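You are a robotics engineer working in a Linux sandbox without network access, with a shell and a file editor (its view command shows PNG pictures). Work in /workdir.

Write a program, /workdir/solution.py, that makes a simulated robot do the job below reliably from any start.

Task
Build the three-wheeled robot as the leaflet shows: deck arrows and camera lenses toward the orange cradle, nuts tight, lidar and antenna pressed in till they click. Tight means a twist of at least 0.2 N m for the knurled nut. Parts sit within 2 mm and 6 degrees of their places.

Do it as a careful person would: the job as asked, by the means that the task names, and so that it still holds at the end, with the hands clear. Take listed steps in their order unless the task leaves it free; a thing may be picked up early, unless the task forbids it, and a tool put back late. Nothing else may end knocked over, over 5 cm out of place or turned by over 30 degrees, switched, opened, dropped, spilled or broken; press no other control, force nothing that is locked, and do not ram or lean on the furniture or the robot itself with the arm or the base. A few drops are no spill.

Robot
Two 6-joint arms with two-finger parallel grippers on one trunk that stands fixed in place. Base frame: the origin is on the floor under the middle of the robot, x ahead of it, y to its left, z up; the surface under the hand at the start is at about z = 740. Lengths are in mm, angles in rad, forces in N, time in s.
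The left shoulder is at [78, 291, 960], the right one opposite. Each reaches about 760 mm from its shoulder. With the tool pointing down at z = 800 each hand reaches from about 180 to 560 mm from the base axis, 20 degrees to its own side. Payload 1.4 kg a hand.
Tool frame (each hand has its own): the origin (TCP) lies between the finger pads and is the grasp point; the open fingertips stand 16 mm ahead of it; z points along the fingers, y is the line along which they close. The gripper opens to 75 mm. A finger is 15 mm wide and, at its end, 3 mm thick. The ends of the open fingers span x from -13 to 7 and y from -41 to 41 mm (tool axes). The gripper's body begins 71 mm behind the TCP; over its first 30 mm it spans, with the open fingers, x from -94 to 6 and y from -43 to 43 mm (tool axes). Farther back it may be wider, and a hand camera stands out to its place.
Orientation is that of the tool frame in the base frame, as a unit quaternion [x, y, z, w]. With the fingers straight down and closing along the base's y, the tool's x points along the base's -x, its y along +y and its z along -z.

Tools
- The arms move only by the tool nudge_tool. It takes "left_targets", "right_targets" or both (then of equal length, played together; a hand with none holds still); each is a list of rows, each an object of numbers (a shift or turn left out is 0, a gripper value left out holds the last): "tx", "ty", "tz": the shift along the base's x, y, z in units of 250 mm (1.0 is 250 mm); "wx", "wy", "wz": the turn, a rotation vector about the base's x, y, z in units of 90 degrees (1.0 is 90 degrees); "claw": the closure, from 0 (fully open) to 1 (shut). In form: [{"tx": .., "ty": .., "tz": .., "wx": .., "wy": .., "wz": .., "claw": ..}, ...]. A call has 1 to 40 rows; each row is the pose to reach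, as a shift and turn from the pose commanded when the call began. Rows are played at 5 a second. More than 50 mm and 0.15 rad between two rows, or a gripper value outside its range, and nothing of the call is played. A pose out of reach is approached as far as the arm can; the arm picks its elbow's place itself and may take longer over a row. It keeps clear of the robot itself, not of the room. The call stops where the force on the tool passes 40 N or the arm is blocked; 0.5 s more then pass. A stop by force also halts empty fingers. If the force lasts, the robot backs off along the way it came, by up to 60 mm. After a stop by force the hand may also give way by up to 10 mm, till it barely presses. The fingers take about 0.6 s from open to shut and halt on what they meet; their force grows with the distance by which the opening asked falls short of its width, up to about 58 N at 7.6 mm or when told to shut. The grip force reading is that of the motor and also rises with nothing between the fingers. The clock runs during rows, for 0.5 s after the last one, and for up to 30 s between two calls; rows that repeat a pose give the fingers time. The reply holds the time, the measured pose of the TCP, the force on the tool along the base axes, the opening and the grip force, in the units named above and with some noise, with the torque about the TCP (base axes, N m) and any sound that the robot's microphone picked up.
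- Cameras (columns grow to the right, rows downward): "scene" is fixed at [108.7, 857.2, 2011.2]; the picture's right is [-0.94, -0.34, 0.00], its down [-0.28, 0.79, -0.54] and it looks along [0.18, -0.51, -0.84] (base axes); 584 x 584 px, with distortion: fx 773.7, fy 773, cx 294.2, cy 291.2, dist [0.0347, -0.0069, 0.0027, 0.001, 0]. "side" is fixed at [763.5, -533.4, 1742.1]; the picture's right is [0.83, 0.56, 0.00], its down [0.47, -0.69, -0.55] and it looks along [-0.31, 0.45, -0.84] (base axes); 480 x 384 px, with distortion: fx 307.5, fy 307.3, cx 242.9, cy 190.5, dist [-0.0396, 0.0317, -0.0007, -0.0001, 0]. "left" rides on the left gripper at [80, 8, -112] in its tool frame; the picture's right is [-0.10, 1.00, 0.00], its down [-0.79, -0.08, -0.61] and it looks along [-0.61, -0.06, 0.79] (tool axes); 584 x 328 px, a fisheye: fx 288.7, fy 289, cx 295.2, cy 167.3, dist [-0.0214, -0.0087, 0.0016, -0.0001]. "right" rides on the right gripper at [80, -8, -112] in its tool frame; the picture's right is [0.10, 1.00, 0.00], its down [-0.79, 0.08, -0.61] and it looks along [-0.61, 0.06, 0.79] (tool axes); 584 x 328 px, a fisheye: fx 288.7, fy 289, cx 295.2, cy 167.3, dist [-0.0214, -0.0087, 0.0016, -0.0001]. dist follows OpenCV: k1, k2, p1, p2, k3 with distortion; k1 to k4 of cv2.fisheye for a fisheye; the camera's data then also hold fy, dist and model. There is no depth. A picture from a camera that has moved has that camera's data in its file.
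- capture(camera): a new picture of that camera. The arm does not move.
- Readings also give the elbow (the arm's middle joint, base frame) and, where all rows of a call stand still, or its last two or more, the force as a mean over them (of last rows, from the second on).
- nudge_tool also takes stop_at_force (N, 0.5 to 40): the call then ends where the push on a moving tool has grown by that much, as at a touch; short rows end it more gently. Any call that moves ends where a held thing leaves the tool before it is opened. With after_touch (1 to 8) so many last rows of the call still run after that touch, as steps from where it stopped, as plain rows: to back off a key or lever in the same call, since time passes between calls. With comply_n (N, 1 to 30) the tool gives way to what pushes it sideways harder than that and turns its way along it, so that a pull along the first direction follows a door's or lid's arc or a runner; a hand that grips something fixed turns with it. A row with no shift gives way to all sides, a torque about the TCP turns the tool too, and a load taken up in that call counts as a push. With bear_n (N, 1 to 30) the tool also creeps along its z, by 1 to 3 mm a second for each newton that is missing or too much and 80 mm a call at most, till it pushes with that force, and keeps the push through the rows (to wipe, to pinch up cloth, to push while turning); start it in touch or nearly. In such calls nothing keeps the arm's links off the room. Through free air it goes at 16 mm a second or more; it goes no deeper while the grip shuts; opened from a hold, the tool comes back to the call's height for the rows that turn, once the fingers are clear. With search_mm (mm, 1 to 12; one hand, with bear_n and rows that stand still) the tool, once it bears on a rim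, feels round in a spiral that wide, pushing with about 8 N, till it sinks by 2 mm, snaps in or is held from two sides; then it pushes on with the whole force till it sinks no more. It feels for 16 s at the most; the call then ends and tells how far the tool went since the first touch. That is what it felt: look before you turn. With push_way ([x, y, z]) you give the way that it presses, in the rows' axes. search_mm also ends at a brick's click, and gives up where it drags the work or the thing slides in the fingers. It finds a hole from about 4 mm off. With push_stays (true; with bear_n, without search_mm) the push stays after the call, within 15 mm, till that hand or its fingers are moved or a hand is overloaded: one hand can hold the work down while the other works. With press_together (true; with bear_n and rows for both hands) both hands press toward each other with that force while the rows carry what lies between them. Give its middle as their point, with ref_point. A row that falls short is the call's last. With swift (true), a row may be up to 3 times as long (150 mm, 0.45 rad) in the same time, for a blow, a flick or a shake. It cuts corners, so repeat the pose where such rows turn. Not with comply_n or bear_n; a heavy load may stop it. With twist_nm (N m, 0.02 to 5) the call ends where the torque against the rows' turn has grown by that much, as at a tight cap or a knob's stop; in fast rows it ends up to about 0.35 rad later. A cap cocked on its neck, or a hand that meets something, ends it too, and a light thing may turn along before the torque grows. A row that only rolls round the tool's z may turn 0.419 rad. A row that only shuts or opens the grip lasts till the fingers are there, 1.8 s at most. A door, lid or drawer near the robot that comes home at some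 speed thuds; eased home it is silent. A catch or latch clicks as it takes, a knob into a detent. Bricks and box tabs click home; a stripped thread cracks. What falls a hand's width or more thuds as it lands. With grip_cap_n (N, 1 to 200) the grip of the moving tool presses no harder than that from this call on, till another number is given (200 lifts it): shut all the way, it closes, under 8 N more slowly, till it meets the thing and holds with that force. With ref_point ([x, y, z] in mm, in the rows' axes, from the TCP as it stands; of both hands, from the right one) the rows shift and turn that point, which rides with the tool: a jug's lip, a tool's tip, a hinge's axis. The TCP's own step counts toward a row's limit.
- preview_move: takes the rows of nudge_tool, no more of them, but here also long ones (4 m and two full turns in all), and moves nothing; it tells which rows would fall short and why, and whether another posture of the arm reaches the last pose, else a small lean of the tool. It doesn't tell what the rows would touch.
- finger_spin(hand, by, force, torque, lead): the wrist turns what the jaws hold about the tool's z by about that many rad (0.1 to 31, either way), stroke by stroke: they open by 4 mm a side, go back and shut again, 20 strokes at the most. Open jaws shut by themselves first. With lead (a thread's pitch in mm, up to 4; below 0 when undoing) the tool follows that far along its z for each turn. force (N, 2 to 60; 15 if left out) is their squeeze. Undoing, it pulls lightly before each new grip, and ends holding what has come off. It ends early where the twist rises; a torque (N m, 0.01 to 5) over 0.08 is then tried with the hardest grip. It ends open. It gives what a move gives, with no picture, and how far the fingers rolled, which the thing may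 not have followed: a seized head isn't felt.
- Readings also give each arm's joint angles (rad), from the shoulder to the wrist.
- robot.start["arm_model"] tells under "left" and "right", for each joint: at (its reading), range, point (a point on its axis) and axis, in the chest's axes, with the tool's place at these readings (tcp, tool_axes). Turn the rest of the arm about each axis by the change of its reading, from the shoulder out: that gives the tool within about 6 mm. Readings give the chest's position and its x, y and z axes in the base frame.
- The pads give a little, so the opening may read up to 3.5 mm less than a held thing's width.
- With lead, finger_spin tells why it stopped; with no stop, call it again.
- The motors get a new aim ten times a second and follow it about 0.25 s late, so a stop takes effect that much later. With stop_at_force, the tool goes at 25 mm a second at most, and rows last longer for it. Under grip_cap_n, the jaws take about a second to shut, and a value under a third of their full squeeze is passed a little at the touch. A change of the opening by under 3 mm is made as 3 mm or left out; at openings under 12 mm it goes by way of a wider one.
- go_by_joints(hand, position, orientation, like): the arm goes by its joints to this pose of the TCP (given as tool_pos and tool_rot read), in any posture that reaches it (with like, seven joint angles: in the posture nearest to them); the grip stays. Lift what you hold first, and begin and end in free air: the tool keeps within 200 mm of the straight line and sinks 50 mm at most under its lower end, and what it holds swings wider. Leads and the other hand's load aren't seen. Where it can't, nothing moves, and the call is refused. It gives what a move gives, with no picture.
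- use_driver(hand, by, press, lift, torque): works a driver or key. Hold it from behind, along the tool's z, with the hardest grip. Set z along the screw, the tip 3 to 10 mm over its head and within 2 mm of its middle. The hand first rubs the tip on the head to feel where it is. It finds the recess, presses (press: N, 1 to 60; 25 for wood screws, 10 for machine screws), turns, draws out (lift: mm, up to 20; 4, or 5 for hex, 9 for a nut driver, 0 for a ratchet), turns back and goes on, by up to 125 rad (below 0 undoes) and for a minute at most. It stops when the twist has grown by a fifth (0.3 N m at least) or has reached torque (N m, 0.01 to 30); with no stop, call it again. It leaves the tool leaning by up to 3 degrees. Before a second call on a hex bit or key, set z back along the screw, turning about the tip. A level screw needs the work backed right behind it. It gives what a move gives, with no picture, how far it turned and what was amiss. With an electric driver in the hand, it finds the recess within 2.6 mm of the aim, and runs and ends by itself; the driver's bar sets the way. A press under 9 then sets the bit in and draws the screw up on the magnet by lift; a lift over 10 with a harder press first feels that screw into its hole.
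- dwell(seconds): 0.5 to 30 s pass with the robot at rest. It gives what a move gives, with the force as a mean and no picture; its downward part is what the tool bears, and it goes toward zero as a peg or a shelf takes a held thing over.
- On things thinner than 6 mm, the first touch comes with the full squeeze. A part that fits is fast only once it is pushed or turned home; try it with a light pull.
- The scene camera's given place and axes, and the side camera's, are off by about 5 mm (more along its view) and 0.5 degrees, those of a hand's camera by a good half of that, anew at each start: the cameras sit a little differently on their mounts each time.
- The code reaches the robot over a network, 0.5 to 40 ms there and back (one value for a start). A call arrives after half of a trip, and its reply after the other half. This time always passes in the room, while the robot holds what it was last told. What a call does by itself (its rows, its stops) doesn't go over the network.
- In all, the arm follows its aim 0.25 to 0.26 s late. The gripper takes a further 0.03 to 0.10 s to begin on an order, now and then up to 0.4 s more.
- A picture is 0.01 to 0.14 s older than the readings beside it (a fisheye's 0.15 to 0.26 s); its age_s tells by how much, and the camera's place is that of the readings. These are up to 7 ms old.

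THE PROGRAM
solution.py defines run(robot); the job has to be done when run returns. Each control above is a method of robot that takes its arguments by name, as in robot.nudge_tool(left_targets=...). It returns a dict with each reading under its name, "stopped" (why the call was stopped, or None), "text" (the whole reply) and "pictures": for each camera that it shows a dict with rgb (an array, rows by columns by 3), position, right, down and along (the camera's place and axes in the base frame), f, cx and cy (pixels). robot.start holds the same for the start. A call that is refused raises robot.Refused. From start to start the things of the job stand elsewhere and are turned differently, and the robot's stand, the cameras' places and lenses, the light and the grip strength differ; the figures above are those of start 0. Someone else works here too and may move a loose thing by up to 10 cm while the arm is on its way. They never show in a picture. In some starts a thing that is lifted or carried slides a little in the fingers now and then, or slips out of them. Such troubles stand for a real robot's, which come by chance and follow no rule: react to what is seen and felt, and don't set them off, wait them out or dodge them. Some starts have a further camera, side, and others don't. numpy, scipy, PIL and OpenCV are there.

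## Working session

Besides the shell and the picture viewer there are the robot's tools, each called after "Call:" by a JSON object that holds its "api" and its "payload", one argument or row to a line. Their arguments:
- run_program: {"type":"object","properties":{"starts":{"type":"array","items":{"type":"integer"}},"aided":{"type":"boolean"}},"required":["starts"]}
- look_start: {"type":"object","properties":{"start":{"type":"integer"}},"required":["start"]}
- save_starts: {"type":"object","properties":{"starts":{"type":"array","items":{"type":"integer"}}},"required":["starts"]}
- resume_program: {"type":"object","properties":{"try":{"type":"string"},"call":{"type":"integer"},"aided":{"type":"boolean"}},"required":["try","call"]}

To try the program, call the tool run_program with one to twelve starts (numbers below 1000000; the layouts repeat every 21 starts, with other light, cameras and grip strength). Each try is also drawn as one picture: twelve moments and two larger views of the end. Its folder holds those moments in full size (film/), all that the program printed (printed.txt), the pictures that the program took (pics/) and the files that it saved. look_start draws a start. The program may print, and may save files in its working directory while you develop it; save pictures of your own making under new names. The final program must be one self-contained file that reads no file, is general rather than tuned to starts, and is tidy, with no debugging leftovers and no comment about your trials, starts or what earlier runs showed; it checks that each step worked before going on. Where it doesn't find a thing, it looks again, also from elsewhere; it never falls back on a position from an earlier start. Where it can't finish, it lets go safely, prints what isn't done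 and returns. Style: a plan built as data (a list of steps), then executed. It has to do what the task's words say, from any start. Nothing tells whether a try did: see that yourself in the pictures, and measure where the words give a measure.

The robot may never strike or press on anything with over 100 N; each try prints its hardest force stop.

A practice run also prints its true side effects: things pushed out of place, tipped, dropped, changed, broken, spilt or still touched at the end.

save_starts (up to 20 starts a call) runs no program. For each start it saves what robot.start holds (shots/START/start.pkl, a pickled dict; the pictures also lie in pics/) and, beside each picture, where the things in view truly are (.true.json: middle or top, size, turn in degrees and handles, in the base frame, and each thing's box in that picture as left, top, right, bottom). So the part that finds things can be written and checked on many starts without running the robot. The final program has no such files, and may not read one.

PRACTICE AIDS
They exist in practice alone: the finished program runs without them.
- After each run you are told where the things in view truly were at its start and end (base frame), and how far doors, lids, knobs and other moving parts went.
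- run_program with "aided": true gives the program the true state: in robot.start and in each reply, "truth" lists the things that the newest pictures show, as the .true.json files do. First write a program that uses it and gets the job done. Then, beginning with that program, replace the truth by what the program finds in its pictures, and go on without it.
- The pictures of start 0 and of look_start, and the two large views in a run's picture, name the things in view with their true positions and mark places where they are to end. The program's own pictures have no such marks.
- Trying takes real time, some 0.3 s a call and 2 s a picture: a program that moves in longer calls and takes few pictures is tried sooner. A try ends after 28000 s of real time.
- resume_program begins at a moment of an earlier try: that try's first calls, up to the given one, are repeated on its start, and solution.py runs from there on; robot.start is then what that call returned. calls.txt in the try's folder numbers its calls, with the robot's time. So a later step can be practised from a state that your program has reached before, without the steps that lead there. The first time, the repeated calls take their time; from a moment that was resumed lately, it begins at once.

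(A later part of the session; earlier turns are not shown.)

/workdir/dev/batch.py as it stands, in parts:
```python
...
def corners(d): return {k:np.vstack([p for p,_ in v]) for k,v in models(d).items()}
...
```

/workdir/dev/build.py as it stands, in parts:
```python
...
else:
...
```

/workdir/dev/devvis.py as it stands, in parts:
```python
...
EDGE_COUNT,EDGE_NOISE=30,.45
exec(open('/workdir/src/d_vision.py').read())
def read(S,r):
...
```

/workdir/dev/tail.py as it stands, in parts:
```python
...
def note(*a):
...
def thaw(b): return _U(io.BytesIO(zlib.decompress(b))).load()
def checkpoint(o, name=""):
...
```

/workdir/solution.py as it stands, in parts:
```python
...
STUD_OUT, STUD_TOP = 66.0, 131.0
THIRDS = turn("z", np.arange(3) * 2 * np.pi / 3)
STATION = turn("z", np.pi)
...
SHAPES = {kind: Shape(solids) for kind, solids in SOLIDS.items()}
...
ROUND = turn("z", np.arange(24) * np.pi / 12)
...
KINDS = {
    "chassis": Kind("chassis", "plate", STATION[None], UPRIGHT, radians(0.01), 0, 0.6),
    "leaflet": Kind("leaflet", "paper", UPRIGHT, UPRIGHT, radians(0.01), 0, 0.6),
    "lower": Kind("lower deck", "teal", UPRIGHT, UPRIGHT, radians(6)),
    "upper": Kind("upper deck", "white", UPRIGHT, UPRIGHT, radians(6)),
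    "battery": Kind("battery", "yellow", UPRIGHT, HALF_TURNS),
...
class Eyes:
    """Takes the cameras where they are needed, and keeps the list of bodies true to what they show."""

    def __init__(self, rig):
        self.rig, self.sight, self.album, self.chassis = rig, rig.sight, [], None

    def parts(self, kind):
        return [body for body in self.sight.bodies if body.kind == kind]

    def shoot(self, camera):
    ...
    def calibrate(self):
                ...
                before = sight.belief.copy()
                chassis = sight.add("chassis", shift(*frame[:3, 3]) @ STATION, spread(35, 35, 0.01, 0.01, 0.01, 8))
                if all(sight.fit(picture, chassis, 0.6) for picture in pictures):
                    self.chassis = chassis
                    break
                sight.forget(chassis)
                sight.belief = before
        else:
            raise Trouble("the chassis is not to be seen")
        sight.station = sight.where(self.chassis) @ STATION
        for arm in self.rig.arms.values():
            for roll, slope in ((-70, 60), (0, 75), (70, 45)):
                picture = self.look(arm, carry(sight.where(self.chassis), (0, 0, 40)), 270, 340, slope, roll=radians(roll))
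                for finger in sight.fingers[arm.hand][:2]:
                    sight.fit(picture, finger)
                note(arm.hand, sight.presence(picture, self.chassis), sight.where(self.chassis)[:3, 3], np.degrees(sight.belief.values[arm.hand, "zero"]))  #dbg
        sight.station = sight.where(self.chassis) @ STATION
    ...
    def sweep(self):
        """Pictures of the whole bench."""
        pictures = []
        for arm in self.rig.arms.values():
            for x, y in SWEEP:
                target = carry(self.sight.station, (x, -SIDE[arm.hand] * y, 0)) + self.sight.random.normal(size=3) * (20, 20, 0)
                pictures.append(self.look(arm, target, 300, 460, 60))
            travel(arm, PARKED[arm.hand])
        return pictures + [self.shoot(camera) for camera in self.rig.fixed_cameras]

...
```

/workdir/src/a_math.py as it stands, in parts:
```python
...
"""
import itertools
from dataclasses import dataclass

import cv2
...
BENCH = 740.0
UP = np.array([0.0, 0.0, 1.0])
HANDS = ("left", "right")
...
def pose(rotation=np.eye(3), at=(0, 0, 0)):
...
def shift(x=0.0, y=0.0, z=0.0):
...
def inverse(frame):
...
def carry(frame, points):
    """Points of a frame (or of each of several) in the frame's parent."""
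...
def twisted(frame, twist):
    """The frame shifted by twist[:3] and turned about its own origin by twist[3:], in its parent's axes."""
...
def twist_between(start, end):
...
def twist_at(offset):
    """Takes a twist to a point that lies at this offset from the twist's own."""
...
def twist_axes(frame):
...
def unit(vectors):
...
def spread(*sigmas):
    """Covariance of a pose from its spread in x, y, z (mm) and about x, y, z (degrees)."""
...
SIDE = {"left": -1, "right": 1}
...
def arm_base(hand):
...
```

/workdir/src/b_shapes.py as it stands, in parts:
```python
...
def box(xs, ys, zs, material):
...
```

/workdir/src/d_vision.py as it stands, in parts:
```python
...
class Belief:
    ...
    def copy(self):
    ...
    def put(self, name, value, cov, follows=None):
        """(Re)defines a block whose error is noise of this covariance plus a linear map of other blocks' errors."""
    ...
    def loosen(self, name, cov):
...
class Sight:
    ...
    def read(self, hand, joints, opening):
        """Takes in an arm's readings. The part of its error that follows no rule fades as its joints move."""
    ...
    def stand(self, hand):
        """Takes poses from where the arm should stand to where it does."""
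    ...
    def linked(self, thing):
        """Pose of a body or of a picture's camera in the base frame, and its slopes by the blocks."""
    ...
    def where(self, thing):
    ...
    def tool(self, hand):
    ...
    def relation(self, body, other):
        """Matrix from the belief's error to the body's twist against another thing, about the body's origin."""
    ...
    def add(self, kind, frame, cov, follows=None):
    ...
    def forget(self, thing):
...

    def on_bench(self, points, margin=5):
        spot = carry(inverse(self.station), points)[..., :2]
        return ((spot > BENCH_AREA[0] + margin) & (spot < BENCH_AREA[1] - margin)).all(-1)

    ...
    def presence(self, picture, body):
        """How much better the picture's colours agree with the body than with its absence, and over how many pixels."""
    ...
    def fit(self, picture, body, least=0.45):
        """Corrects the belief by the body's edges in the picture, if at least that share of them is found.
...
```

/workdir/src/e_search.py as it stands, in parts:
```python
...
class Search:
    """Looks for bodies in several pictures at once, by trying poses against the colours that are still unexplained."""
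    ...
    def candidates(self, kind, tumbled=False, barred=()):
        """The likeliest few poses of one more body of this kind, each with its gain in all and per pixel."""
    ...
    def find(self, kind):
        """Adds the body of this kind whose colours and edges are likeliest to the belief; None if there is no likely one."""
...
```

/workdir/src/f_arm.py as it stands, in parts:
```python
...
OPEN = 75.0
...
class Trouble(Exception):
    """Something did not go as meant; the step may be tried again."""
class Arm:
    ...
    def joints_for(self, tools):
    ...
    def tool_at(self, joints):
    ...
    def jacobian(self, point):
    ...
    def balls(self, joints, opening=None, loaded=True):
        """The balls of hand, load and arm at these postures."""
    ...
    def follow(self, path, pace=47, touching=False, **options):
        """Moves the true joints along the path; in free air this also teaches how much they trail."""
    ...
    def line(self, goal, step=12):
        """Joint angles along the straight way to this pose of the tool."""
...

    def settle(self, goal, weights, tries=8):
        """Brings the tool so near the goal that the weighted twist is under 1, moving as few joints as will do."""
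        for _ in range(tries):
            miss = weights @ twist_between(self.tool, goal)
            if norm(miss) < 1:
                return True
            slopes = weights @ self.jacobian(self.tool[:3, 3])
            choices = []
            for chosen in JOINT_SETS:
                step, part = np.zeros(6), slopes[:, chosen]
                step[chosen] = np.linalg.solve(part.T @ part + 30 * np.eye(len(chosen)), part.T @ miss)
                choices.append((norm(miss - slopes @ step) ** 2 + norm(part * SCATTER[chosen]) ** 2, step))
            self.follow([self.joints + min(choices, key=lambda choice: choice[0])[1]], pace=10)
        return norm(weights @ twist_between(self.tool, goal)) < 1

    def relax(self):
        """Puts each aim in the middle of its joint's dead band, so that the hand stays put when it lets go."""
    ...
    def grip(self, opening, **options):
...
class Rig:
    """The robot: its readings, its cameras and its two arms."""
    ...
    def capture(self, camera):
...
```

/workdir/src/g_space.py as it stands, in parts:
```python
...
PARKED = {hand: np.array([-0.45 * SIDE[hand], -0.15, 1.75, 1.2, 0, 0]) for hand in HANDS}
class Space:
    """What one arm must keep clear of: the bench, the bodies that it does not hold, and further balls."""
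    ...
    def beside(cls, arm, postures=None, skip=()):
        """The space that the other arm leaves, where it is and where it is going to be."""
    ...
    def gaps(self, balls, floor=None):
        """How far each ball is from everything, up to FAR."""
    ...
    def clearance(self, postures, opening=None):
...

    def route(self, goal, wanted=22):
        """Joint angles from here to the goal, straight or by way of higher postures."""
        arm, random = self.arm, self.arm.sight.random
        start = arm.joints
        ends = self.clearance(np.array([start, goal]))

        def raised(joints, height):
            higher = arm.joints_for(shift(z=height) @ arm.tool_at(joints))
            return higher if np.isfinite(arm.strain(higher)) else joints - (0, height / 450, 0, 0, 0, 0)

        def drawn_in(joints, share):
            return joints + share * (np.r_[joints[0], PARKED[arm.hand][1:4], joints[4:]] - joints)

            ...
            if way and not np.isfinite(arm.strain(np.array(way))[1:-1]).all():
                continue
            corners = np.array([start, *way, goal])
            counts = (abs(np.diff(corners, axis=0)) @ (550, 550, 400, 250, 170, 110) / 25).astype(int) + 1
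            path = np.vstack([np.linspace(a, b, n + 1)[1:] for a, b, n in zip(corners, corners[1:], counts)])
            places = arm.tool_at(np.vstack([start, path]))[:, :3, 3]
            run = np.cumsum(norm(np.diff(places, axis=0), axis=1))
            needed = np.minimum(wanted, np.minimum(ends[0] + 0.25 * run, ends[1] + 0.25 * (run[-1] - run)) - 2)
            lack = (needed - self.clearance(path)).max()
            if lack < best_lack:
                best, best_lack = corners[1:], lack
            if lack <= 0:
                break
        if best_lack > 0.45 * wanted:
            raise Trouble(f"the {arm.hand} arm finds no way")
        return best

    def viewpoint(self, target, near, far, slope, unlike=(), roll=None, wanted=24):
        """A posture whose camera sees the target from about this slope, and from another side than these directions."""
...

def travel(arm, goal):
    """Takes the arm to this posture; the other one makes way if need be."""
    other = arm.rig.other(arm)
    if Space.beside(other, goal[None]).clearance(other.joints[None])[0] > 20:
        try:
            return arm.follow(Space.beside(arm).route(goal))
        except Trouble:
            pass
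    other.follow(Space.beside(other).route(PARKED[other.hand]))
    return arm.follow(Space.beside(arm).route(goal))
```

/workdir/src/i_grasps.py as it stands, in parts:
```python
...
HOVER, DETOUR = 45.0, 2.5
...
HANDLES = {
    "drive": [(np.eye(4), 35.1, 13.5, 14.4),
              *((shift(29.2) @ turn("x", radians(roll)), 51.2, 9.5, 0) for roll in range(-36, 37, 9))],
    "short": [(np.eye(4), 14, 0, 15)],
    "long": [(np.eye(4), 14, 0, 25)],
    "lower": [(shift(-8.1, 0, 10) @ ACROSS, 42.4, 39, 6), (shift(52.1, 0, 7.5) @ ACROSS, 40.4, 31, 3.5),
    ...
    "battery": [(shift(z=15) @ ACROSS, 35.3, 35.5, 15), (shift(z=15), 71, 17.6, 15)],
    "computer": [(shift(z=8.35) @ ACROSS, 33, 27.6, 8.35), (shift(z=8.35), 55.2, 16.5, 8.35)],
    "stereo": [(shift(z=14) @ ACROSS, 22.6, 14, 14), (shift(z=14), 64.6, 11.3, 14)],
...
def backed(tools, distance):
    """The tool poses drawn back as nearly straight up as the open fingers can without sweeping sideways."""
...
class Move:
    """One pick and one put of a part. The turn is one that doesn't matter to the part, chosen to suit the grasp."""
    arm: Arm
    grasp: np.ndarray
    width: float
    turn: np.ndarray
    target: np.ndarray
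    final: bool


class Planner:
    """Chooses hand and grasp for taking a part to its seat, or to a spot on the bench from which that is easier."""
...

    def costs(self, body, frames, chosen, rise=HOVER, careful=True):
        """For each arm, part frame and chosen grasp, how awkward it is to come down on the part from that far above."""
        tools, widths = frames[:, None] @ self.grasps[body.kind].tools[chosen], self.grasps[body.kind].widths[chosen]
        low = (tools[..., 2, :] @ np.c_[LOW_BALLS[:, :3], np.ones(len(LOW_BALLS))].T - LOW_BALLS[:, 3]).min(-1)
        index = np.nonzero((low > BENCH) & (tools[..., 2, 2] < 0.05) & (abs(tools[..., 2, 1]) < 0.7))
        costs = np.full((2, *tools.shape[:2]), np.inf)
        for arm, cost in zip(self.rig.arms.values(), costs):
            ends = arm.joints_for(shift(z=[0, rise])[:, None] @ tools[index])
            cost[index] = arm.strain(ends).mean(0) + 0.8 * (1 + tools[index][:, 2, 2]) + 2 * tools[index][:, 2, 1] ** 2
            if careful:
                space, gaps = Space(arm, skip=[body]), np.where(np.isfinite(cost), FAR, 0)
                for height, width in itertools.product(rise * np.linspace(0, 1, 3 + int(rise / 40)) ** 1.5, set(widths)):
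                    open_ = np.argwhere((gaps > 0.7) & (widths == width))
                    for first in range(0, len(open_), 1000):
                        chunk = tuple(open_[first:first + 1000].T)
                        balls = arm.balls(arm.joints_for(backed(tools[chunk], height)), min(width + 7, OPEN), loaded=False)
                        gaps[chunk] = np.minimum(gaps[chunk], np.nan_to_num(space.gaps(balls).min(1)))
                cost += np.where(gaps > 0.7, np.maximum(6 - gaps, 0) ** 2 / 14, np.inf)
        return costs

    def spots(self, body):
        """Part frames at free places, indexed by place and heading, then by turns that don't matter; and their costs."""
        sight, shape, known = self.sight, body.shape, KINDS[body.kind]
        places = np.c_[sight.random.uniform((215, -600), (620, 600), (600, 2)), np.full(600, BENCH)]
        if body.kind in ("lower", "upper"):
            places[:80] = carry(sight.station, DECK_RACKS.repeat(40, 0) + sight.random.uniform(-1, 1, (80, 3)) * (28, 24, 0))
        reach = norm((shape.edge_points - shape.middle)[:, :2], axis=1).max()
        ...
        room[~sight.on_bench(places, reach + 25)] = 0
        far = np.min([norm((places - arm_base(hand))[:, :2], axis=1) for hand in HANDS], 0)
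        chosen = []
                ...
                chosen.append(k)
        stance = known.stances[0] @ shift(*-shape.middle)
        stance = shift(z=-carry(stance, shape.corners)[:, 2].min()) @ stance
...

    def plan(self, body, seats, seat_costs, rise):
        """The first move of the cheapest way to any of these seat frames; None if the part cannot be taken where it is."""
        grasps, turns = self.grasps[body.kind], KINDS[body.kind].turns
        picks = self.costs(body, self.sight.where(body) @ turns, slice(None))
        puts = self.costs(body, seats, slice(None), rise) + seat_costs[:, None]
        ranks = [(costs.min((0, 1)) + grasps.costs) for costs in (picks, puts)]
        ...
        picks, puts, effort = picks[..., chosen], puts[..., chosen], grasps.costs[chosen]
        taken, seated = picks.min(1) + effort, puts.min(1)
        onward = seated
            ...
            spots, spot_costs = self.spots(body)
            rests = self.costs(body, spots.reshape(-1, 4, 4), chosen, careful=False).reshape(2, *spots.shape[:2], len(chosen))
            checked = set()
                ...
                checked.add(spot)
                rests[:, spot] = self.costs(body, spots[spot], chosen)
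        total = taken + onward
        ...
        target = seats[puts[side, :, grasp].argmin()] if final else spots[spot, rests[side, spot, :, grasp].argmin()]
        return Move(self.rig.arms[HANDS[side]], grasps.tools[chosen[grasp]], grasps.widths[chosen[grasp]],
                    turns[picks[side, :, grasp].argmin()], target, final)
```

```bash
cd /workdir && python - <<'EOF'
s=open('src/i_grasps.py').read()
s=s.replace('''    def costs(self, body, frames, chosen, rise=HOVER, careful=True):
        """For each arm, part frame and chosen grasp, how awkward it is to come down on the part from that far above."""
        tools, widths = frames[:, None] @ self.grasps[body.kind].tools[chosen], self.grasps[body.kind].widths[chosen]
''','''    def costs(self, body, frames, grasps, widths, rise=HOVER, careful=True):
        """For each arm, part frame and grasp, how awkward it is to come down on the part from that far above."""
        tools = frames[:, None] @ grasps
''')
s=s.replace("@ turns, slice(None))","@ turns, grasps.tools, grasps.widths)").replace("seats, slice(None), rise)","seats, grasps.tools, grasps.widths, rise)")
s=s.replace("        taken, seated = picks.min(1)","        tools, widths = grasps.tools[chosen], grasps.widths[chosen]\n        taken, seated = picks.min(1)")
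s=s.replace("spots.reshape(-1, 4, 4), chosen, careful=False).reshape(2, *spots.shape[:2], len(chosen))","spots.reshape(-1, 4, 4), tools, widths, careful=False).reshape(2, *spots.shape[:2], len(chosen))").replace("spots[spot], chosen)","spots[spot], tools, widths)")
s=s.replace('''grasps.tools[chosen[grasp]], grasps.widths[chosen[grasp]],
                    turns[picks[side, :, grasp].argmin()], target, final)''','''tools[grasp], widths[grasp], turns[picks[side, :, grasp].argmin()],
                    target, final, total.min())

    def spot_for(self, arm, width):
        """Where the arm can set down what it holds."""
        body = arm.load
        spots, spot_costs = self.spots(body)
        frames, grasp = spots.reshape(-1, 4, 4), inverse(self.sight.belief.values[body])
        costs = self.costs(body, frames, grasp[None], np.array([width]))[HANDS.index(arm.hand), :, 0]
        if not np.isfinite(costs).any():
            raise Trouble(f"there is no place to set the {KINDS[body.kind].name} down")
        return frames[(costs + spot_costs.repeat(spots.shape[1])).argmin()]''')
s=s.replace("    final: bool\n","    final: bool\n    cost: float\n")
a=s.index("        far = np.min(["); b=s.index("        stance = known.stances[0]")
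s=s[:a]+'''        far = np.array([norm((places - arm_base(hand))[:, :2], axis=1) for hand in HANDS])
        chosen, free = [], room > 8.5
        for distance in [far.max(0), *far] * 6:
            if free.any():
                chosen.append(np.where(free, abs(distance - 400) / 10 - np.minimum(room, 25), np.inf).argmin())
                free &= norm(places - places[chosen[-1]], axis=1) > 30 + 3 * len(chosen)
'''+s[b:]
open('src/i_grasps.py','w').write(s)

s=open('src/d_vision.py').read()
s=s.replace('''    def on_bench(self''','''    def attach(self, body, hand, grasp):
        """The pads centre a part and turn it square to them; along them it stays as it was."""
        slip = twist_between(np.eye(4), inverse(self.tool(hand)) @ self.where(body) @ grasp) * (1, 0, 1, 0, 1, 0)
        body.hand = hand
        self.belief.put(body, twisted(np.eye(4), slip) @ inverse(grasp), np.zeros((6, 6)))
        self.loosen_grip(body, spread(1.2, 0.4, 1.2, 1.5, 2, 1.5))

    def loosen_grip(self, body, cov):
        lever = twist_at(self.belief.values[body][:3, 3])
        self.belief.loosen(body, lever @ cov @ lever.T)

    def release(self, body, cov):
        frame, parts = self.linked(body)
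        body.hand = None
        self.belief.put(body, frame, cov, parts)

    def tie(self, body, base, frame, cov):
        """Takes the body to be at this frame, give or take the covariance, and to share the errors of the base."""
        base_frame, parts = self.linked(base)
        lever = twist_at(frame[:3, 3] - base_frame[:3, 3])
        self.belief.put(body, frame, cov, {block: lever @ part for block, part in parts.items()})

    def on_bench(self''')
open('src/d_vision.py','w').write(s)
EOF
cat > src/h_eyes.py <<'EOF'
# ---------------------------------------------------------------- looking

KIT = {"lower": 1, "upper": 1, "battery": 1, "computer": 1, "drive": 3, "long": 3, "nut": 3,
       "lidar": 1, "stereo": 1, "antenna": 1, "short": 3}
SWEEP = [(-120, 170), (-130, 440), (70, 470), (230, 420), (190, 150)]


class Eyes:
    """Takes the cameras where they are needed, and keeps the list of bodies true to what they show."""

    def __init__(self, rig):
        self.rig, self.sight, self.album, self.chassis = rig, rig.sight, [], None

    def parts(self, kind):
        return [body for body in self.sight.bodies if body.kind == kind]

    def missing(self):
        return [kind for kind, count in KIT.items() for _ in range(count - len(self.parts(kind)))]

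    def keep(self, count):
        """Drops all but the last pictures."""
        while len(self.album) > count:
            self.sight.forget(self.album.pop(0))

    def shoot(self, camera):
        """A new picture, by which the camera's place is corrected from what is built so far."""
        picture = self.rig.capture(camera)
        self.album.append(picture)
        self.keep(30)
        for body in self.sight.bodies:
            if body is self.chassis or body.seated and body.kind in ("lower", "upper"):
                self.sight.fit(picture, body)
        return picture

    def look(self, arm, target, near, far, slope, space=None, **wishes):
        travel(arm, (space or Space(arm)).viewpoint(np.array(target, float), near, far, slope, **wishes))
        return self.shoot(arm.hand)

    def nearest_arm(self, point):
        return min(self.rig.arms.values(), key=lambda arm: norm(arm_base(arm.hand) - point) + 1000 * bool(arm.load))

    def calibrate(self):
        """Finds the chassis, and learns from it how the arms and cameras truly stand."""
        sight = self.sight
        for heading in (1.05, 1.25, 0.85, 1.1):
            pictures = []
            for arm in self.rig.arms.values():
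                travel(arm, PARKED[arm.hand] + (SIDE[arm.hand] * heading, 0, 0, 0, 0, 0))
                pictures.append(self.shoot(arm.hand))
            for picture in pictures:
                for finger in sight.fingers[picture.camera][:2]:
                    sight.fit(picture, finger)
            found = [found for picture in pictures for found in Search(sight, [picture]).candidates("chassis")[:1]]
            for frame, _, _ in sorted(found, key=lambda found: -found[2]):
                before = sight.belief.copy()
                chassis = sight.add("chassis", shift(*frame[:3, 3]) @ STATION, spread(35, 35, 0.01, 0.01, 0.01, 8))
                if all(sight.fit(picture, chassis, 0.6) for picture in pictures):
                    self.chassis = chassis
                    break
                sight.forget(chassis)
                sight.belief = before
            if self.chassis:
                break
        else:
            raise Trouble("the chassis is not to be seen")
        sight.station = sight.where(self.chassis) @ STATION
        for arm in self.rig.arms.values():
            for roll, slope in ((-70, 60), (0, 75), (70, 45)):
                picture = self.look(arm, carry(sight.where(self.chassis), (0, 0, 40)), 270, 340, slope, roll=radians(roll))
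                for finger in sight.fingers[arm.hand][:2]:
                    sight.fit(picture, finger)
        sight.station = sight.where(self.chassis) @ STATION
        sight.tie(sight.add("racks", sight.station, np.eye(6)), self.chassis, sight.station, spread(0.3, 0.3, 0.1, 0.01, 0.01, 0.05))
        Search(sight, self.album).find("leaflet")

    def sweep(self):
        """Pictures of the whole bench."""
        for arm in self.rig.arms.values():
            for x, y in SWEEP:
                target = carry(self.sight.station, (x, -SIDE[arm.hand] * y, 0)) + self.sight.random.normal(size=3) * (20, 20, 0)
                self.look(arm, target, 300, 460, 60)
            travel(arm, PARKED[arm.hand])
        for camera in self.rig.fixed_cameras:
            self.shoot(camera)

    def search(self):
        """Looks in the pictures at hand for whatever is not known; tells whether all is known then."""
        search = Search(self.sight, self.album)
        for kind in ["leaflet"] * (not self.parts("leaflet")) + self.missing():
            body = search.find(kind)
            note("found", kind, body and self.sight.where(body)[:3, 3])  #dbg
        return not self.missing()

    def survey(self):
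        for _ in range(2):
            self.sweep()
            if self.search():
                break
        self.rig.floor = BENCH
        self.keep(0)

    def check(self, picture, *wanted):
        """Fits the loose parts that are near in the picture, and looks for those that are gone; tells whether none was."""
        sight, gone = self.sight, []
        for body in sorted(sight.bodies, key=lambda body: -body.shape.radius):
            if body.kind in KIT and not body.seated and not body.hand:
                gain, area = sight.presence(picture, body)
                if body in wanted or area > 300:
                    if gain < -0.8 or sight.fit(picture, body, 0.4) == 0 and (gain < 0.3 or body in wanted):
                        gone.append(body)
        if gone:
            self.relocate(gone)
        return not gone

    def relocate(self, bodies):
        """Looks for these parts anew: first round where they were, then all over the bench."""
        places = [self.sight.where(body)[:3, 3] for body in bodies]
        note("relocate", [body.kind for body in bodies], places)  #dbg
        for body in bodies:
            self.sight.forget(body)
        self.keep(1)
        self.rig.floor = BENCH + 60
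        for place in places[:3]:
            ways = []
            for slope in (70, 45):
                picture = self.look(self.nearest_arm(place), (*place[:2], BENCH + 20), 300, 420, slope, unlike=ways)
                ways.append(self.sight.where(picture)[:3, 2])
        if self.search():
            self.rig.floor = BENCH
        else:
            self.survey()
EOF
cat > src/j_hands.py <<'EOF'
# ---------------------------------------------------------------- handling

GAP = 4.0


@dataclass
class Step:
    """One part and its seat: a frame on the base part, and how far above it the part begins to engage."""
    kind: str
    base: str
    frame: np.ndarray
    entry: float
    drops: tuple = (0,)
    finish: str = "rest"


class Hands:
    """Picks parts up, sets them down and seats them."""

    def __init__(self, eyes):
        self.eyes, self.rig, self.sight, self.planner = eyes, eyes.rig, eyes.sight, Planner(eyes.rig)

    def tool_for(self, body, frame):
        """The pose of the tool that puts the part that it holds at this frame."""
        return frame @ inverse(self.sight.belief.values[body])

    def spare(self, arm, body, tool, width, most):
        """The opening that leaves the fingers as much room beside the part as beside all else."""
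        openings = np.minimum(width + 2 * np.arange(3.5, most + 0.1, 0.5), OPEN)
        postures, space = arm.joints_for(np.array([backed(tool, height) for height in (0, 12, 25)])), Space(arm, skip=[body])
        room = [min(space.gaps(arm.balls(postures, opening, loaded=False), floor=1).min() + 1.5, (opening - width) / 2)
                for opening in openings]
        return openings[np.argmax(room)]

    def pick(self, body, move):
        arm, sight = move.arm, self.sight

        def goal():
            return sight.where(body) @ move.turn @ move.grasp

        opening = self.spare(arm, body, goal(), move.width, 8)
        travel(arm, arm.joints_for(backed(goal(), HOVER)), opening)
        if not self.eyes.check(self.eyes.shoot(arm.hand), body):
            return False
        spare = (opening - move.width) / 2
        weights = np.diag(1 / np.array([2, min(2, spare / 3), 3, 0.04, 0.06, 0.04])) @ twist_axes(goal()).T
        tips = carry(goal(), [(-5, 0, 15), (7, 0, 15)])
        above = max(carry(sight.where(body), HANDLE_CORNERS[body.kind])[:, 2].max() - tips[:, 2].min() + 6, 10)
        arm.follow(arm.line(backed(goal(), above)), pace=20)
        if not self.eyes.check(self.eyes.shoot(arm.hand), body):
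            return False
        arm.settle(backed(goal(), above), weights, 4)
        arm.follow(arm.line(goal(), 5), pace=10, touching=True)
        note("pick miss", twist_between(arm.tool, goal()) @ twist_axes(goal()) * np.repeat([1, 57.3], 3), "above", above, "opening", opening)  #dbg
        arm.settle(goal(), np.diag(1 / np.array([1.5, 1.2, 1.5, 0.05, 0.07, 0.05])) @ twist_axes(goal()).T, 3, touching=True)
        note("pick miss", twist_between(arm.tool, goal()) @ twist_axes(goal()) * np.repeat([1, 57.3], 3))  #dbg
        if norm(twist_between(arm.tool, goal())[:3]) > 5:
            raise Trouble(f"the fingers do not get down beside the {KINDS[body.kind].name}")
        arm.relax()
        arm.grip(0)
        note("gripped", arm.opening, move.width, self.rig.reply[arm.hand + "_gripper_force"])  #dbg
        if not -4.5 < arm.opening - move.width < 2.5:
            raise Trouble(f"the fingers do not hold the {KINDS[body.kind].name} as meant")
        sight.attach(body, arm.hand, move.turn @ move.grasp)
        arm.follow(arm.line(shift(z=HOVER) @ arm.tool), pace=15, touching=True)
        self.check_hold(arm)
        return True

    def check_hold(self, arm):
        """Measures anew how the part sits in the fingers."""
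        body = arm.load
        self.sight.loosen_grip(body, spread(1.5, 0.1, 1.5, 0.3, 3, 0.3))
        picture = self.eyes.shoot(arm.hand)
        if self.sight.fit(picture, body, 0.4) == 0:
            self.sight.loosen_grip(body, spread(6, 0.5, 6, 2, 15, 2))
            if self.sight.fit(picture, body, 0.4) == 0:
                raise Trouble(f"the {KINDS[body.kind].name} is not in the fingers as meant")

    def let_go(self, arm, width, rise, cov):
        body = arm.load
        opening = self.spare(arm, body, arm.tool, width, 5)
        arm.relax()
        self.sight.release(body, cov)
        arm.grip(opening)
        arm.follow(arm.line(backed(arm.tool, rise)), pace=20, touching=True)

    def set_down(self, arm, frame, width):
        body = arm.load
        travel(arm, arm.joints_for(shift(z=HOVER) @ self.tool_for(body, frame)))
        self.check_hold(arm)
        arm.follow(arm.line(shift(z=6) @ self.tool_for(body, frame)), pace=20)
        arm.follow(arm.line(shift(z=-4) @ self.tool_for(body, frame), 4), pace=5, touching=True)
        note("set down", twist_between(self.sight.where(body), frame) * np.repeat([1, 57.3], 3))  #dbg
        self.let_go(arm, width, HOVER, spread(2, 2, 2, 3, 3, 3))
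        self.eyes.check(self.eyes.shoot(arm.hand), body)

    # ---- seating

    def seat_frame(self, step):
        return self.sight.where(self.eyes.parts(step.base)[0]) @ step.frame

    def seat_frames(self, step):
        """All frames at which the part may be let go, and what each costs."""
        turns, drops = KINDS[step.kind].turns, np.array(step.drops)
        return (shift(z=drops)[:, None] @ self.seat_frame(step) @ turns).reshape(-1, 4, 4), np.repeat(drops / 24, len(turns))

    def miss(self, body, step):
        """The twist from the part to its seat, turns that don't matter aside."""
        frame, seat, turns = self.sight.where(body), self.seat_frame(step), KINDS[step.kind].turns
        if len(turns) < len(ROUND):
            return min((twist_between(frame, goal) for goal in seat @ turns), key=lambda twist: norm(twist[3:]))
        axis = frame[:3, 2] * (np.sign(frame[2, 2]) if len(turns) > len(ROUND) else 1)
        lean = np.cross(axis, seat[:3, 2])
        return np.r_[seat[:3, 3] - frame[:3, 3], unit(lean) * np.arctan2(norm(lean), axis @ seat[:3, 2])]

    def aligned(self, body, step, height):
        """The pose of the tool that holds the part square over its seat, this far up."""
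        return self.tool_for(body, shift(z=height) @ twisted(self.sight.where(body), self.miss(body, step)))

    def height(self, body, step):
        return -self.miss(body, step)[2]

    def watch(self, arm, step, way):
        """Brings the other hand's camera to where it sees the seat from another side; gives the cameras to look with."""
        other, target = self.rig.other(arm), carry(self.seat_frame(step), (0, 0, step.entry + SHAPES[step.kind].corners[:, 2].min()))
        view = self.sight.where(self.eyes.album[-1])[:3, 2] * (1, 1, 0)
        try:
            space = Space.beside(other, way)
            other.follow(Space.beside(other).route(space.viewpoint(target, 190, 330, 32, unlike=[unit(view)])))
            return arm.hand, other.hand
        except Trouble:
            return arm.hand,

    def align(self, arm, step, cameras, offset):
        """Holds the part just over its seat, so that turning the shoulder alone brings it in."""
        body, sight, round_ = arm.load, self.sight, len(KINDS[step.kind].turns) >= len(ROUND)
        for attempt in range(4):
            for camera in cameras:
                sight.fit(self.eyes.shoot(camera), body, 0.4)
            joints = arm.joints_for(pose(at=offset) @ self.aligned(body, step, step.entry - 0.5))
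            goal = arm.tool_at(joints - (0, GAP / -arm.jacobian(arm.tool[:3, 3])[2, 1], 0, 0, 0, 0))
            foot = sight.where(body)[:3, 3] + UP * body.shape.corners[:, 2].min()
            way = arm.jacobian(foot)[:3, 1]
            weights = np.diag([1 / 0.35, 1 / 0.35, 1 / 2.5, 35, 35, 0 if round_ else SPANS[step.kind] / 0.35])
            weights[:2, 2] = -way[:2] / way[2] / 0.35
            weights = weights @ twist_at(foot - arm.tool[:3, 3])
            note("align", weights @ twist_between(arm.tool, goal), "sd", np.sqrt(np.diag(sight.relation(body, self.eyes.chassis) @ sight.belief.cov @ sight.relation(body, self.eyes.chassis).T)) * np.repeat([1, 57.3], 3))  #dbg
            if norm(weights @ twist_between(arm.tool, goal)) < 1.3:
                return
            arm.settle(goal, weights)
            note("  settled", weights @ twist_between(arm.tool, goal))  #dbg

    def sink(self, arm, distance):
        """Lowers the hand by the shoulder alone."""
        arm.follow([arm.joints + (0, distance / -arm.jacobian(arm.tool[:3, 3])[2, 1], 0, 0, 0, 0)], pace=4, touching=True)

    def insert(self, arm, step, cameras):
        body, offset = arm.load, np.zeros(3)
        for attempt in range(8):
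            self.align(arm, step, cameras, offset)
            self.sink(arm, self.height(body, step) - step.entry + 7)
            note("sunk", self.height(body, step) - step.entry, self.miss(body, step) * np.repeat([1, 57.3], 3))  #dbg
            if self.height(body, step) < step.entry - 3:
                return
            self.sink(arm, -GAP)
            self.sight.loosen_grip(body, spread(0.3, 0.05, 0.3, 0.2, 0.7, 0.2))
            offset = self.sight.random.normal(size=3) * (0.4, 0.4, 0)
        raise Trouble(f"the {KINDS[step.kind].name} does not go into its seat")

    def seat(self, arm, step, move):
        body, drop = arm.load, (move.target - self.seat_frame(step))[2, 3]
        way = arm.joints_for(shift(z=np.linspace(step.entry + 14 - drop, 0, 4)) @ self.tool_for(body, move.target))
        if not np.isfinite(way).all():
            raise Trouble(f"the {KINDS[step.kind].name} is not held so that it reaches its seat")
        travel(arm, way[0])
        self.check_hold(arm)
        cameras = self.watch(arm, step, way[1:])
        arm.follow(arm.line(self.aligned(body, step, step.entry + GAP + 2)), pace=10)
        self.insert(arm, step, cameras)
        arm.follow(arm.line(self.aligned(body, step, drop - 4), 6), pace=8, touching=True)
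        note("down", self.miss(body, step) * np.repeat([1, 57.3], 3), "drop", drop)  #dbg
        self.let_go(arm, move.width, max(step.entry + 12 - drop, 30), np.zeros((6, 6)))
        return self.verify(body, step, cameras)

    def verify(self, body, step, cameras):
        """Tells by eye whether the part sits in its seat."""
        sight, base = self.sight, self.eyes.parts(step.base)[0]
        seat = twisted(sight.where(body), self.miss(body, step))
        sight.tie(body, base, seat, spread(1.5, 1.5, 4, 3, 3, 3))
        shares = [sight.fit(self.eyes.shoot(camera), body, 0.4) for camera in cameras]
        miss = self.miss(body, step)
        note("verify", shares, miss * np.repeat([1, 57.3], 3))  #dbg
        body.seated = any(shares) and norm(miss[:3]) < 1.7 and norm(miss[3:]) < radians(4)
        return body.seated

    def place(self, step):
        """Takes a part of the step's kind to its seat, if need be in several moves."""
        for attempt in range(6):
            body = min((body for body in self.eyes.parts(step.kind) if not body.seated),
                       key=lambda body: norm((self.sight.where(body) - self.seat_frame(step))[:3, 3]))
            move = self.planner.plan(body, *self.seat_frames(step), step.entry + 14)
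            note("move", move.arm.hand, move.width, move.final, move.target[:3, 3], np.degrees(move.arm.joints_for(self.sight.where(body) @ move.turn @ move.grasp)), np.degrees(move.arm.joints_for(move.target @ move.grasp)))  #dbg
            self.eyes.keep(0)
            if self.pick(body, move):
                if not move.final:
                    self.set_down(move.arm, move.target, move.width)
                elif self.seat(move.arm, step, move):
                    return
                else:
                    raise Trouble("not seated")


SPANS = {"drive": 20, "lower": 66, "upper": 66, "battery": 36, "computer": 28, "stereo": 33}
HANDLE_CORNERS = {kind: np.vstack([carry(frame, box((-x, x), (-width / 2, width / 2), (-z, z), None)[0]) for frame, width, x, z in handles[:1]])
                  for kind, handles in HANDLES.items()}
EOF
cat > src/k_plan.py <<'EOF'
# ---------------------------------------------------------------- the job

PLAN = [
    *(Step("drive", "chassis", third @ shift(78, 0, 45), 11.4) for third in THIRDS),
    *(Step("short", "chassis", third @ shift(-STUD_OUT, 0, 45), 101, (0, 12, 24, 36)) for third in THIRDS),
    Step("lower", "chassis", shift(z=60), 71, (0, 10, 20)),
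    Step("computer", "lower", shift(52.1, 0, 4), 7),
    Step("battery", "lower", shift(-8.1, 0, 4), 12),
    *(Step("long", "chassis", third @ shift(-STUD_OUT, 0, 89), 67, (0, 12, 24, 36)) for third in THIRDS),
    Step("upper", "chassis", shift(z=114), 17),
    *(Step("nut", "chassis", third @ shift(-STUD_OUT, 0, 118), 13, finish="screw") for third in THIRDS),
    Step("antenna", "upper", shift(-30.2, 52, 12.6), 10, finish="press"),
    Step("lidar", "upper", shift(z=8.7), 8.3, finish="press"),
    Step("stereo", "upper", shift(57.9, 0, 4), 7),
]
EOF
python - <<'EOF'
s=open('/workdir/src/g_space.py').read()
a=s.index("def travel(")
s=s[:a]+'''def travel(arm, goal, opening=None):
    """Takes the arm to this posture; the other one makes way if need be."""
    if not np.isfinite(goal).all():
        raise Trouble(f"the {arm.hand} arm does not reach that far")
    other, path = arm.rig.other(arm), None
    if Space.beside(other, goal[None]).clearance(other.joints[None])[0] > 20:
        with suppress(Trouble):
            path = Space.beside(arm).route(goal, opening)
    if path is None:
        other.follow(Space.beside(other).route(PARKED[other.hand]))
        path = Space.beside(arm).route(goal, opening)
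    arm.follow(path, opening=opening)
'''
s=s.replace("def route(self, goal, wanted=22):","def route(self, goal, opening=None, wanted=22):").replace("ends = self.clearance(np.array([start, goal]))","ends = self.clearance(np.array([start, goal]), opening)").replace("(needed - self.clearance(path))","(needed - self.clearance(path, opening))")
open('/workdir/src/g_space.py','w').write(s)
s=open('/workdir/src/a_math.py').read()
s=s.replace("import itertools\n","import itertools\nfrom contextlib import suppress\n")
open('/workdir/src/a_math.py','w').write(s)
s=open('/workdir/src/f_arm.py').read()
s=s.replace("def settle(self, goal, weights, tries=8):","def settle(self, goal, weights, tries=8, touching=False):").replace("choice[0])[1]], pace=10)","choice[0])[1]], 10, touching)")
open('/workdir/src/f_arm.py','w').write(s)
EOF
cat > dev/m_main.py <<'EOF'
RESUME = None; FIRST = 0; LAST = 19
def dev_main(robot):
    if RESUME:
        import glob
        run, n = RESUME; _TAPE.base = n
        eyes = thaw(open(glob.glob(f"/workdir/runs/{run}*/state_{n}.bin")[0], "rb").read()); rig = eyes.rig
    else:
        rig = Rig(robot); eyes = Eyes(rig)
        eyes.calibrate(); eyes.survey(); checkpoint(eyes, "surveyed")
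    hands = Hands(eyes)
    for k, step in list(enumerate(PLAN))[FIRST:LAST]:
        note("=== STEP", k, step.kind)
        hands.place(step); checkpoint(eyes, f"done {k}")
EOF
python dev/build.py dev/m_main.py LAST=6
```

```text
built 2095 lines
```

Call:
{"api": "run_program", "payload": {
  "starts": [14],
  "aided": true
}}

```text
start 14: the program ran to its end; ended at 328 s after 256 calls; force stops 0; side effects: ov drive1 is still touched; picture: runs/013_start14/film.png
truly, at the start (base frame, mm): drive unit middle [234.0, 364.0, 761.0], turned 76.0 degrees; drive unit middle [471.0, 480.0, 761.0], turned 135.0 degrees; drive unit middle [291.0, 170.0, 771.0], turned 180.0 degrees; short spacer middle [285.0, -45.0, 755.0], turned 93.0 degrees; short spacer middle [311.0, 111.0, 755.0], turned -38.0 degrees; short spacer middle [242.0, -422.0, 761.0], turned 21.0 degrees; long spacer middle [352.0, -408.0, 765.0], turned -141.0 degrees; long spacer middle [352.0, -506.0, 765.0], turned -76.0 degrees; long spacer middle [359.0, -247.0, 765.0], turned -102.0 degrees; lower deck middle [470.0, 215.0, 760.0], turned -90.0 degrees; upper deck middle [470.0, -255.0, 761.0], turned -90.0 degrees; robot battery middle [606.0, 350.0, 755.0], turned 71.0 degrees; robot computer middle [348.0, 308.0, 751.0], turned 92.0 degrees; stereo camera middle [292.0, -389.0, 754.0], turned -100.0 degrees; knurled nut middle [575.0, -485.0, 748.0], turned 81.0 degrees; knurled nut middle [435.0, -371.0, 748.0], turned 6.0 degrees
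truly, at the end (base frame, mm): drive unit middle [241.0, 363.0, 811.0], turned 73.0 degrees; drive unit middle [471.0, 480.0, 761.0], turned 135.0 degrees; drive unit middle [353.0, -20.0, 785.0], turned 180.0 degrees; short spacer middle [285.0, -45.0, 755.0], turned 93.0 degrees; short spacer middle [311.0, 111.0, 755.0], turned -38.0 degrees; short spacer middle [242.0, -422.0, 761.0], turned 21.0 degrees; long spacer middle [352.0, -408.0, 765.0], turned -141.0 degrees; long spacer middle [352.0, -506.0, 765.0], turned -76.0 degrees; long spacer middle [359.0, -247.0, 765.0], turned -102.0 degrees; lower deck middle [470.0, 215.0, 760.0], turned -90.0 degrees; upper deck middle [470.0, -255.0, 761.0], turned -90.0 degrees; robot battery middle [606.0, 350.0, 755.0], turned 71.0 degrees; robot computer middle [348.0, 308.0, 751.0], turned 92.0 degrees; stereo camera middle [292.0, -389.0, 754.0], turned -100.0 degrees; knurled nut middle [575.0, -485.0, 748.0], turned 81.0 degrees; knurled nut middle [435.0, -371.0, 748.0], turned 6.0 degrees
~~^^^^^^^^^^^^
  File "solution.py", line 1854, in pick
    self.check_hold(arm)
    ~~~~~~~~~~~~~~~^^^^^
  File "solution.py", line 1865, in check_hold
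    raise Trouble(f"the {KINDS[body.kind].name} is not in the fingers as meant")
<run_path>.Trouble: the drive unit is not in the fingers as meant

calls 256 pics 67 real 316s in calls 257s
```

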